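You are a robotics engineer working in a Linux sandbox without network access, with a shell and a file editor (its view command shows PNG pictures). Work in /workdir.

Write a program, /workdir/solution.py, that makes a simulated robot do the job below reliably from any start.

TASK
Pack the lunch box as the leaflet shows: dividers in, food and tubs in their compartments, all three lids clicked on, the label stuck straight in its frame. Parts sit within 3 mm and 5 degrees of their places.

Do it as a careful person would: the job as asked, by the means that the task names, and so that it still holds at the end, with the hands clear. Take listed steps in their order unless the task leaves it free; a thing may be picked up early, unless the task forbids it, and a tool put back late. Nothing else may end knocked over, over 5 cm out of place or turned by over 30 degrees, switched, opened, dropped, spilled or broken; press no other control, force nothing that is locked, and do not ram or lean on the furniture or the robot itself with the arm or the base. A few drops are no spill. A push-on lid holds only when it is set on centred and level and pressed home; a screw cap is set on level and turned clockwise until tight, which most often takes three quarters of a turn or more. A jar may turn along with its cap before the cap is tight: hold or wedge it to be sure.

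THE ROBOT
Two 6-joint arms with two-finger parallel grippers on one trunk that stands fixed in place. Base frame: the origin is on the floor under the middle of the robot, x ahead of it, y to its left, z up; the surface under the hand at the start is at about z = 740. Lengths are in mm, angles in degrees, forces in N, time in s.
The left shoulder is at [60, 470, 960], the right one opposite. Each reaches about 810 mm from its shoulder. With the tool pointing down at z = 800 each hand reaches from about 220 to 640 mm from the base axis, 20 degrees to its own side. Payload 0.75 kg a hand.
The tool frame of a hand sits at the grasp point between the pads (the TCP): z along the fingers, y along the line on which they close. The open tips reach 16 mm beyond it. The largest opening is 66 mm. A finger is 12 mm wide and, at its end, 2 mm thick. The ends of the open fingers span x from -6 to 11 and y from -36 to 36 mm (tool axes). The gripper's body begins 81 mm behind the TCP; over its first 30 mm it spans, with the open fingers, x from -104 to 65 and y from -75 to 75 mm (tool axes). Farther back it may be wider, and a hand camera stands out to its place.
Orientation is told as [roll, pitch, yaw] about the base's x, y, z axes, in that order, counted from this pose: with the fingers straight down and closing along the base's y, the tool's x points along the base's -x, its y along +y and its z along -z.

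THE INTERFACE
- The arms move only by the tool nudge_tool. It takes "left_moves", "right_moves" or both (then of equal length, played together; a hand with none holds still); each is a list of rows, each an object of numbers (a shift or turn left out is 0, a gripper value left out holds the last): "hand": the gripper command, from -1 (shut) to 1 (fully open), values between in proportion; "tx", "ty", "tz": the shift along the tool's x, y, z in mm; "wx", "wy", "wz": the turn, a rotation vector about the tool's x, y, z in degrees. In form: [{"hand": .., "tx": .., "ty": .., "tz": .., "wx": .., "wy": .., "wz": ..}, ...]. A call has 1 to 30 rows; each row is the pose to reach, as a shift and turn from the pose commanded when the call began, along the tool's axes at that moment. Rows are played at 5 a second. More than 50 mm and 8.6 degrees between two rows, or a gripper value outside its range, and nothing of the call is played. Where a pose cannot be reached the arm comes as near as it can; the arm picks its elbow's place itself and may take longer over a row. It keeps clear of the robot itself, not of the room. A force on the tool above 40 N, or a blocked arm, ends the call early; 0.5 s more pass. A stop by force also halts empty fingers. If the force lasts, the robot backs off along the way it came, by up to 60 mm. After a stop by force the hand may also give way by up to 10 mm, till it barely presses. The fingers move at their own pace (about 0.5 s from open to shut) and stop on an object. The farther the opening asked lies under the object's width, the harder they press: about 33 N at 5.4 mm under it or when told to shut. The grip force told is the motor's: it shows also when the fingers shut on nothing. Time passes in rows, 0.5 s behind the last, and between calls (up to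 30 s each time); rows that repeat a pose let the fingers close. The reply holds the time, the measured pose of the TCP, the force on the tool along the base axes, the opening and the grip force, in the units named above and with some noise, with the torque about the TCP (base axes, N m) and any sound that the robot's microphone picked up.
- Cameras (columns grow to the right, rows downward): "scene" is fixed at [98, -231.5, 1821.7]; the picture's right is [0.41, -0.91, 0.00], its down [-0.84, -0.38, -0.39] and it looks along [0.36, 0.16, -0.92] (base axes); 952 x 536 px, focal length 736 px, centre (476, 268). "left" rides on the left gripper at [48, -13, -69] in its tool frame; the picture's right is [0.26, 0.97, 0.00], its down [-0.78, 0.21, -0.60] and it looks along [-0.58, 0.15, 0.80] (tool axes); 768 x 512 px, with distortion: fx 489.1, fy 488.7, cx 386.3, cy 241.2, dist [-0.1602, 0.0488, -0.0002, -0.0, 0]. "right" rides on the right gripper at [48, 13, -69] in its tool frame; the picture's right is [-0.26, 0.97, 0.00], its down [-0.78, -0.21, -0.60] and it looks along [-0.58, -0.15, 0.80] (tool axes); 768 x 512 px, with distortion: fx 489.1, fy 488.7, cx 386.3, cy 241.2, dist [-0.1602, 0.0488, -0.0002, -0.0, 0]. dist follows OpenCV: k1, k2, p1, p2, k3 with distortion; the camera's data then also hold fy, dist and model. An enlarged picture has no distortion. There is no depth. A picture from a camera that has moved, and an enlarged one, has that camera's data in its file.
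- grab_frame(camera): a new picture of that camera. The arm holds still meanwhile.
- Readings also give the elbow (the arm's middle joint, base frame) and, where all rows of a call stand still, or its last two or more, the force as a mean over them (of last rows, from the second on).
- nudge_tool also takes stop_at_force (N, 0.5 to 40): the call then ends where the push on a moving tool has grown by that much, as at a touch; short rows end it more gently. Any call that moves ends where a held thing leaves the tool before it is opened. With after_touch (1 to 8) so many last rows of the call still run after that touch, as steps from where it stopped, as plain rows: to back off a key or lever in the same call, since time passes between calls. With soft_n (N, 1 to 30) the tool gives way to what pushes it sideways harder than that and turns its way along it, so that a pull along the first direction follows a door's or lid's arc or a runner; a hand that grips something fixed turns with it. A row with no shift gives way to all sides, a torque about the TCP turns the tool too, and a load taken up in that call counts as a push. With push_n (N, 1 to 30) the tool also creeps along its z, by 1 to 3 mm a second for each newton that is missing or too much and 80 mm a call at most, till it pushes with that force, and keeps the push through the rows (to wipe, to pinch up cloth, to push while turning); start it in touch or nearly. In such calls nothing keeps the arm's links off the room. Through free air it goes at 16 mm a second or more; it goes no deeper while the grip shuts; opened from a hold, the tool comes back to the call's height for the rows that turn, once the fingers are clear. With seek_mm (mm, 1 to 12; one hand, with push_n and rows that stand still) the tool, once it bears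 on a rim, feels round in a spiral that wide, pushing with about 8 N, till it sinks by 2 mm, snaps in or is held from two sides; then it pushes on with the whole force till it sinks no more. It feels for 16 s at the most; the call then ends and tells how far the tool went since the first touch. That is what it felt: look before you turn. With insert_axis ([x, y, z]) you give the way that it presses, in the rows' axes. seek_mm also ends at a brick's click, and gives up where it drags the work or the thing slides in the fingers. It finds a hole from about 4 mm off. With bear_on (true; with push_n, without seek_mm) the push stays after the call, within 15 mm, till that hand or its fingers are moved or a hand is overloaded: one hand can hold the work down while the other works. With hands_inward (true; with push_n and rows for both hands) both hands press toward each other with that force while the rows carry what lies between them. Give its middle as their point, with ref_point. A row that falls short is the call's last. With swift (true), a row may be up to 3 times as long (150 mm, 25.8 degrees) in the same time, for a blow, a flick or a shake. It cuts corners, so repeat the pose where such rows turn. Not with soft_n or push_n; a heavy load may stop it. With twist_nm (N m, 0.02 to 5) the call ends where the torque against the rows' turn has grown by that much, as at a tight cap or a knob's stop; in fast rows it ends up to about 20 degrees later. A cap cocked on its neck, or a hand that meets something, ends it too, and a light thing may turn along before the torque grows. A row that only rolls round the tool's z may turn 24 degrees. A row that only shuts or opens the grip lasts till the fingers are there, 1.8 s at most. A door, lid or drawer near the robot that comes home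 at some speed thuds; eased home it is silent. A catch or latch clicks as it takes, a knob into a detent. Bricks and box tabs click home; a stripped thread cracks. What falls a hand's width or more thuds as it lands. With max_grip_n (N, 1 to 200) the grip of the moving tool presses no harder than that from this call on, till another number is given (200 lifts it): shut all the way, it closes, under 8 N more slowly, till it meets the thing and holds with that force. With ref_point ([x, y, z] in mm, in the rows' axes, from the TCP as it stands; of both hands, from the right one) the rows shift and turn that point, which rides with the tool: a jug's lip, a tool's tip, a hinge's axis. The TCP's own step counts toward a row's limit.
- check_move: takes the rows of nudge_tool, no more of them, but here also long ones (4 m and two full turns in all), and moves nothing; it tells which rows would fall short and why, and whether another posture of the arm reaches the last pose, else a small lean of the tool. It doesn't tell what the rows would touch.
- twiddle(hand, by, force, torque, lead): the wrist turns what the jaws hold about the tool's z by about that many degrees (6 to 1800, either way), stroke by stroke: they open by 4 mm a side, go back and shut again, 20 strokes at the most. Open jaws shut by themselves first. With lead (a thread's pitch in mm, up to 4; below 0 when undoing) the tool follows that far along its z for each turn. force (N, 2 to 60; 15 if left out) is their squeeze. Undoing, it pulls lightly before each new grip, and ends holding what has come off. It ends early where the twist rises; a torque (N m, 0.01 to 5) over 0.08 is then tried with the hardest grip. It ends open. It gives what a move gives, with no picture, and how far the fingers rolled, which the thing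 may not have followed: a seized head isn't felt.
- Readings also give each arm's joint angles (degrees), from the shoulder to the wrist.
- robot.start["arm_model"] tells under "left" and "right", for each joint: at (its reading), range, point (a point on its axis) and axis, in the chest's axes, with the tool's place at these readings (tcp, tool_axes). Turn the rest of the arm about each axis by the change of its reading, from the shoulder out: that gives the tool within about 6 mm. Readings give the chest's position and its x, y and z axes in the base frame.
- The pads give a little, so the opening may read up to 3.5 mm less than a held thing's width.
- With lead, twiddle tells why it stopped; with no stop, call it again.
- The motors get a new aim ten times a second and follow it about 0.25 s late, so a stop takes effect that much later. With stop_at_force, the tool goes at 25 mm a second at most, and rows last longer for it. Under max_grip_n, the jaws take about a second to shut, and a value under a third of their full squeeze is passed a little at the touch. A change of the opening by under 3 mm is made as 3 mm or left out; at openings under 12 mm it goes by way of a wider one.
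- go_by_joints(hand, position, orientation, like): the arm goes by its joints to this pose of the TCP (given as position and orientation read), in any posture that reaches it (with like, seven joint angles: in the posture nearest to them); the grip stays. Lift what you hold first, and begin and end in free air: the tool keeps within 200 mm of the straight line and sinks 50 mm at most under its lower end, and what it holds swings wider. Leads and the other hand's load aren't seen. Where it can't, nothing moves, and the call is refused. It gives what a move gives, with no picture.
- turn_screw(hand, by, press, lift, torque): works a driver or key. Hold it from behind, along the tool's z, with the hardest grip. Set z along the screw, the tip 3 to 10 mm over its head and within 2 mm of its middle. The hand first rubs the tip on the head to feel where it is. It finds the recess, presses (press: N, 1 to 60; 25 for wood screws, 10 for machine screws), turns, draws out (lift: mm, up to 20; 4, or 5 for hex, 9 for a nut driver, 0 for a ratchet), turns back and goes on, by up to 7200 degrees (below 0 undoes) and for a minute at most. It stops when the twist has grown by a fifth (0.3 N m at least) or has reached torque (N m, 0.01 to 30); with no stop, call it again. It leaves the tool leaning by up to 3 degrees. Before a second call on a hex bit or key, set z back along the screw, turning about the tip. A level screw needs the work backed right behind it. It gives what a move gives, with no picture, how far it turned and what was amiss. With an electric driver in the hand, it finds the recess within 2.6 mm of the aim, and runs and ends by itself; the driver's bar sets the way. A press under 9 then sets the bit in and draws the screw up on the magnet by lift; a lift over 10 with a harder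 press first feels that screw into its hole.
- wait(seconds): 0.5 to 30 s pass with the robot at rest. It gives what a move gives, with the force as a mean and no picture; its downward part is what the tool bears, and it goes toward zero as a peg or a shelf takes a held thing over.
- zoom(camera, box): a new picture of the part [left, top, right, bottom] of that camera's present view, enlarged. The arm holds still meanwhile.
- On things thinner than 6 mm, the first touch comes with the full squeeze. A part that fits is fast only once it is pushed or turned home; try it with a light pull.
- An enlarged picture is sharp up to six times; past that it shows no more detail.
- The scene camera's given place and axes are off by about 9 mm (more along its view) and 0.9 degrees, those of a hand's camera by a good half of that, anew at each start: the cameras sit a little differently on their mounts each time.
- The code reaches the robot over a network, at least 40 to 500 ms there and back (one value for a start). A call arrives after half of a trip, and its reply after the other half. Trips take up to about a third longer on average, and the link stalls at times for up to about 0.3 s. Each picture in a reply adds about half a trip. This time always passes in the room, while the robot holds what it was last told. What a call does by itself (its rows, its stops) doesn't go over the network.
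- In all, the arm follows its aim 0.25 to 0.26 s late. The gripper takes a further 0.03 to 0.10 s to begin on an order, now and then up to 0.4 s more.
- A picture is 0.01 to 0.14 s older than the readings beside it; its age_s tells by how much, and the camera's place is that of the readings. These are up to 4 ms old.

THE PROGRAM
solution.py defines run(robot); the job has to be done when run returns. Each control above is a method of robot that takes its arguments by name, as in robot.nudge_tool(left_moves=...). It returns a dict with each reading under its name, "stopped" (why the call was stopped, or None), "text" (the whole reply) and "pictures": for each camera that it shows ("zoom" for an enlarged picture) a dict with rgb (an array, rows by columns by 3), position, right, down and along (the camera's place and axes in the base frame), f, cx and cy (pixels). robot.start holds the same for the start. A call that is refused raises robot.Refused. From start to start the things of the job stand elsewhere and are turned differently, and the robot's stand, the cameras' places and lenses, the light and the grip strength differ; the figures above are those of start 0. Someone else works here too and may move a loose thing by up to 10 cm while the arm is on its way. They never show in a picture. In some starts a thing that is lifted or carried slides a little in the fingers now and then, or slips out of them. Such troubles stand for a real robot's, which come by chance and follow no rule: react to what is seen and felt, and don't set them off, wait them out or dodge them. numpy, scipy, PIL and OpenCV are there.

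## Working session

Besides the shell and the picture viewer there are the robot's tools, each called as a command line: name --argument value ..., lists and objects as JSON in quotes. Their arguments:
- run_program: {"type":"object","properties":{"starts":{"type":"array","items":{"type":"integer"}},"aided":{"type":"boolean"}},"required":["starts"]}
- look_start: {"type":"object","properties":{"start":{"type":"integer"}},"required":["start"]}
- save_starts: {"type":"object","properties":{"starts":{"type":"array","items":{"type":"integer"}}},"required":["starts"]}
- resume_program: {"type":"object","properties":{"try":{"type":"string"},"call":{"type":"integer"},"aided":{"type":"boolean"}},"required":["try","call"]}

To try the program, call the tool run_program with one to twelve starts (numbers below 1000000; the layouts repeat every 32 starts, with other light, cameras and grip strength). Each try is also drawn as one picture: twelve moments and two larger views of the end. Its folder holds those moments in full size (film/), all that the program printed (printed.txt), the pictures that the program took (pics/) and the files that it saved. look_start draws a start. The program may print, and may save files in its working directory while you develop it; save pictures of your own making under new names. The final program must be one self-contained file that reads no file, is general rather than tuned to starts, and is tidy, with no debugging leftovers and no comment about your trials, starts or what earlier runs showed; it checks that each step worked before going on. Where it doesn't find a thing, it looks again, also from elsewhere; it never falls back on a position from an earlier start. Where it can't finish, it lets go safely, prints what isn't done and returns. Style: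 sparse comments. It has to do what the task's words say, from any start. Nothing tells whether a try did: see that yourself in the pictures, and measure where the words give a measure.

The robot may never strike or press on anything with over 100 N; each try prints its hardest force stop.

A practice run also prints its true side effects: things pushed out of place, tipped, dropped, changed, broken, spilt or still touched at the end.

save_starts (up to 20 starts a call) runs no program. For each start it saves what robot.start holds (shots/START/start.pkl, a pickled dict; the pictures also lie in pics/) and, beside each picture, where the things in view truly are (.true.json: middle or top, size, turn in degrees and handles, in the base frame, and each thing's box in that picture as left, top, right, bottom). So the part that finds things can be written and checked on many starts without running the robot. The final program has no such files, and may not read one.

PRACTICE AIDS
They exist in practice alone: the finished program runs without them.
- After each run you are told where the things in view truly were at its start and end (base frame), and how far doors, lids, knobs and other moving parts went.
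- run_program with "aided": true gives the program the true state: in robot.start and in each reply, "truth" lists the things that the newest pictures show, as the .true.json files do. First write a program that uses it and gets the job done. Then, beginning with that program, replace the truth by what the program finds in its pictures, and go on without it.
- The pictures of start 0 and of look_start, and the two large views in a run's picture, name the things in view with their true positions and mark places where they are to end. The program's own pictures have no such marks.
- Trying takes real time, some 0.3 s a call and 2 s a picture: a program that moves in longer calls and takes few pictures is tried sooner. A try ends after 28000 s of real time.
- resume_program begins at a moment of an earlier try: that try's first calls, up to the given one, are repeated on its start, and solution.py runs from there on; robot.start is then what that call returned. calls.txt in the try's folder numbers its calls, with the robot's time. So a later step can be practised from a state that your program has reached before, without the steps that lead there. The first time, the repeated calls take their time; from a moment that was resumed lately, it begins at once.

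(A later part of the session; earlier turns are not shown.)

```bash
cd /workdir && cmp solution.py final_112.py && echo same && cat > /tmp/r113.txt <<'EOF'
479 313 -29 -93 313 -30 314 11 311 -70 359 49 -92 356 -32 -92 253 52 292 52 371 -93 334 -112 369 -132 269 -29 266 -108 313 -30 -93
484 317 -138 -83 317 -138 322 -178 311 -97 349 -52 -84 360 -132 -81 281 -61 243 -65 387 -191 351 -216 389 -228 273 -144 283 -224 317 -138 -83
485 309 -235 -84 308 -235 312 -275 304 -195 343 -151 -83 353 -231 -83 277 -157 238 -161 341 -313 380 -328 376 -288 265 -239 275 -320 309 -235 -84
486 334 -198 94 334 -198 337 -239 331 -158 372 -114 -86 376 -196 -86 304 -119 265 -122 400 -293 364 -276 398 -256 291 -202 296 -283 334 -198 -86
487 354 -78 -104 354 -78 363 -39 344 -118 417 -8 -104 396 -87 -103 311 15 349 6 358 -164 390 -190 398 -152 312 -67 291 -146 353 -78 -103
488 360 -172 -11 360 -171 400 -179 321 -163 290 -114 -11 370 -130 -11 275 -179 267 -218 433 -123 445 -162 471 -132 351 -214 432 -229 360 -172 -11
489 370 -104 82 370 -104 364 -144 376 -64 424 -29 -99 412 -109 -98 357 -19 318 -13 421 -174 417 -211 382 -187 327 -96 313 -177 370 -104 -98
490 306 -53 -82 306 -53 311 -93 300 -13 336 33 -82 348 -48 -82 232 19 271 23 379 -143 341 -130 374 -105 262 -59 273 -140 306 -54 -82
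491 409 -223 103 409 -223 419 -262 399 -184 432 -133 -77 451 -213 -77 366 -151 327 -159 453 -295 483 -269 491 -307 367 -233 385 -312 408 -224 -77
492 349 -210 -89 349 -210 350 -250 348 -169 390 -127 -88 391 -208 -88 323 -130 284 -132 411 -269 376 -289 413 -310 305 -210 307 -292 348 -210 -89
493 305 -113 -100 305 -113 298 -154 312 -73 362 -42 -100 348 -119 80 296 -30 256 -22 348 -223 316 -197 355 -185 262 -106 248 -186 306 -113 -100
499 344 -16 89 344 -16 343 -57 345 24 389 63 -91 387 -17 -91 321 64 282 66 404 -117 367 -97 404 -79 299 -16 297 -96 343 -16 -91
EOF
cat dev/score2.py; python3 dev/score2.py /tmp/r113.txt; ls runs | grep '^113'
```

```text
same
import sys,numpy as np
from scipy.optimize import least_squares
# line: start box(x y yaw) long(x y) short short croq(x y yaw) rib(x y yaw) roll roll bite bite bite radish sauce label(x y yaw)
N=['long','short','short','croq','rib','roll','roll','bite','bite','bite','radish','sauce','label']
W={'long':[(0,0)],'short':[(-40.5,0),(40.5,0)],'croq':[(-81,43.5)],'rib':[(0,43.5)],'bite':[(61.5,61.5),(100.5,61.5),(81,25.5)],'roll':[(-81,-63.5),(-81,-23.5)],'radish':[(0,-43.5)],'sauce':[(81,-43.5)],'label':[(0,0)]}
wrap=lambda a,p:(a+p/2)%p-p/2
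for l in open(sys.argv[1]):
    v=list(map(float,l.split()))
    if not v: continue
    s=int(v.pop(0)); b=[v.pop(0) for _ in range(3)]; P=[];A=[]
    for n in N:
        P.append((v.pop(0),v.pop(0))); A.append(v.pop(0) if n in('croq','rib','label') else None)
    assert not v,s
    P=np.array(P)
    def errs(x,y,yaw):
        c,sn=np.cos(np.radians(yaw)),np.sin(np.radians(yaw)); Q=(P-[x,y])@np.array([[c,-sn],[sn,c]])
        return np.array([min((q-w for w in np.array(W[n],float)),key=np.linalg.norm) for n,q in zip(N,Q)])
    yaw=min((b[2],b[2]+180),key=lambda y:np.abs(errs(b[0],b[1],y)).sum())
    E=errs(b[0],b[1],yaw); d=np.linalg.norm(E,axis=1)
    # the box's pose within the rounding of its numbers that suits the dividers and the parts best
    r=least_squares(lambda x:np.r_[(errs(b[0]+x[0],b[1]+x[1],yaw+x[2])/np.where(np.arange(13)<3,0.5,1.0)[:,None]).ravel(),x/0.29],np.zeros(3),bounds=(-.5,.5)).x
    E2=errs(b[0]+r[0],b[1]+r[1],yaw+r[2]); d2=np.linalg.norm(E2,axis=1)
    print(s,'worst as rounded %.1f %s; best box pose %.1f'%(d.max(),N[d.argmax()],d2.max()),[(n,e.round(1).tolist()) for n,e in zip(N,E2) if np.linalg.norm(e)>2],'angle',max(abs(wrap(a-yaw,180)) for a in A if a is not None))
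479 worst as rounded 3.3 roll; best box pose 2.2 [('roll', [2.2, 0.2])] angle 1.0
484 worst as rounded 2.9 roll; best box pose 2.2 [('roll', [0.3, -2.1]), ('bite', [-1.9, -1.2])] angle 2.0
485 worst as rounded 1.8 bite; best box pose 1.8 [] angle 1.0
486 worst as rounded 2.6 bite; best box pose 2.4 [('bite', [-1.4, -1.9])] angle 0.0
487 worst as rounded 2.3 croq; best box pose 2.5 [('croq', [-2.1, 1.2])] angle 1.0
488 worst as rounded 1.8 rib; best box pose 1.7 [] angle 0.0
489 worst as rounded 2.9 sauce; best box pose 2.1 [('sauce', [-0.3, -2.1])] angle 1.0
490 worst as rounded 2.1 bite; best box pose 1.7 [] angle 0.0
491 worst as rounded 2.5 roll; best box pose 1.7 [] angle 0.0
492 worst as rounded 1.9 rib; best box pose 1.8 [] angle 1.0
493 worst as rounded 1.6 rib; best box pose 1.7 [] angle 0.0
499 worst as rounded 2.1 sauce; best box pose 1.8 [] angle 0.0
113_start479
113_start484
113_start485
113_start486
113_start487
113_start488
113_start489
113_start490
113_start491
113_start492
113_start493
113_start499
```

View /workdir/runs/113_start499/film.png

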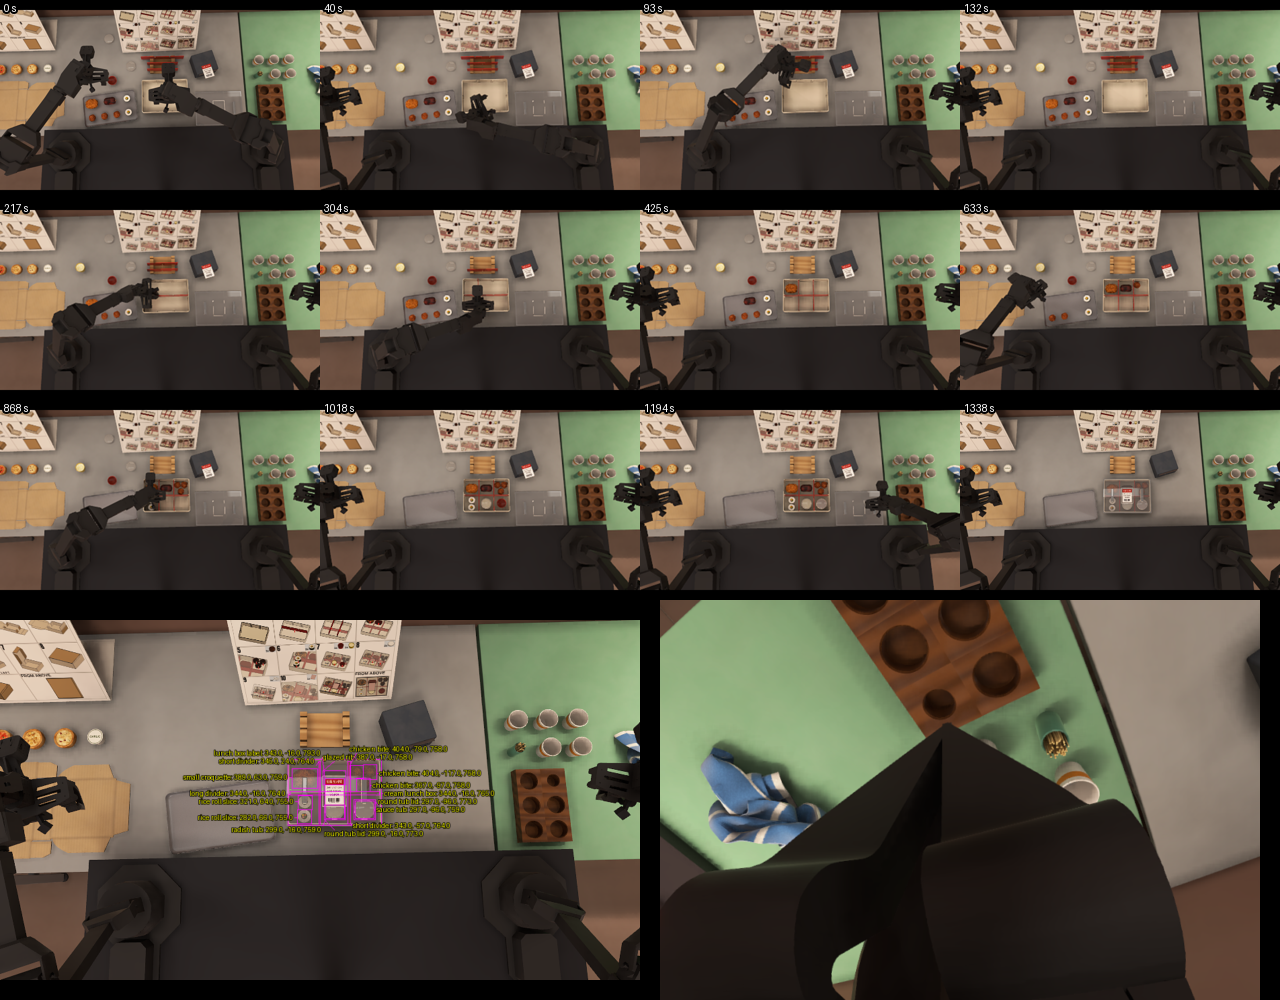

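```bash
cd /workdir && ls runs/113_start484 runs/113_start484/film | head -40; for s in 479 484 485 486 487 488 489 490 491 492 493 499; do echo "== $s"; tail -n 8 runs/113_start$s/printed.txt; done
```

```text
runs/113_start484:
calls.txt
film
film.png
pics
printed.txt
solution.py

runs/113_start484/film:
00_0s.png
01_36s.png
02_97s.png
03_183s.png
04_260s.png
05_360s.png
06_505s.png
07_702s.png
08_991s.png
09_1159s.png
10_1356s.png
11_1536s.png
== 479
Trying again: the short divider doesn't meet the wall.
Trying again: the rib slipped out.
Trying again: the left hand met something on its way down.
The lunch box is packed, closed and labelled.
== 484
Trying again: the fingers missed the sauce tub.
The lunch box is packed, closed and labelled.
== 485
The lunch box is packed, closed and labelled.
== 486
The lunch box is packed, closed and labelled.
== 487
Trying again: the fingers missed the tub lid.
The lunch box is packed, closed and labelled.
== 488
Trying again: the croquette slipped out.
The lunch box is packed, closed and labelled.
== 489
The lunch box is packed, closed and labelled.
== 490
Trying again: the chicken bite isn't where it was.
The lunch box is packed, closed and labelled.
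== 491
Trying again: the rice roll isn't where it was.
The lunch box is packed, closed and labelled.
== 492
The lunch box is packed, closed and labelled.
== 493
The lunch box is packed, closed and labelled.
== 499
Trying again: the short divider doesn't meet the wall.
Trying again: the short divider doesn't meet the wall.
The lunch box is packed, closed and labelled.
```

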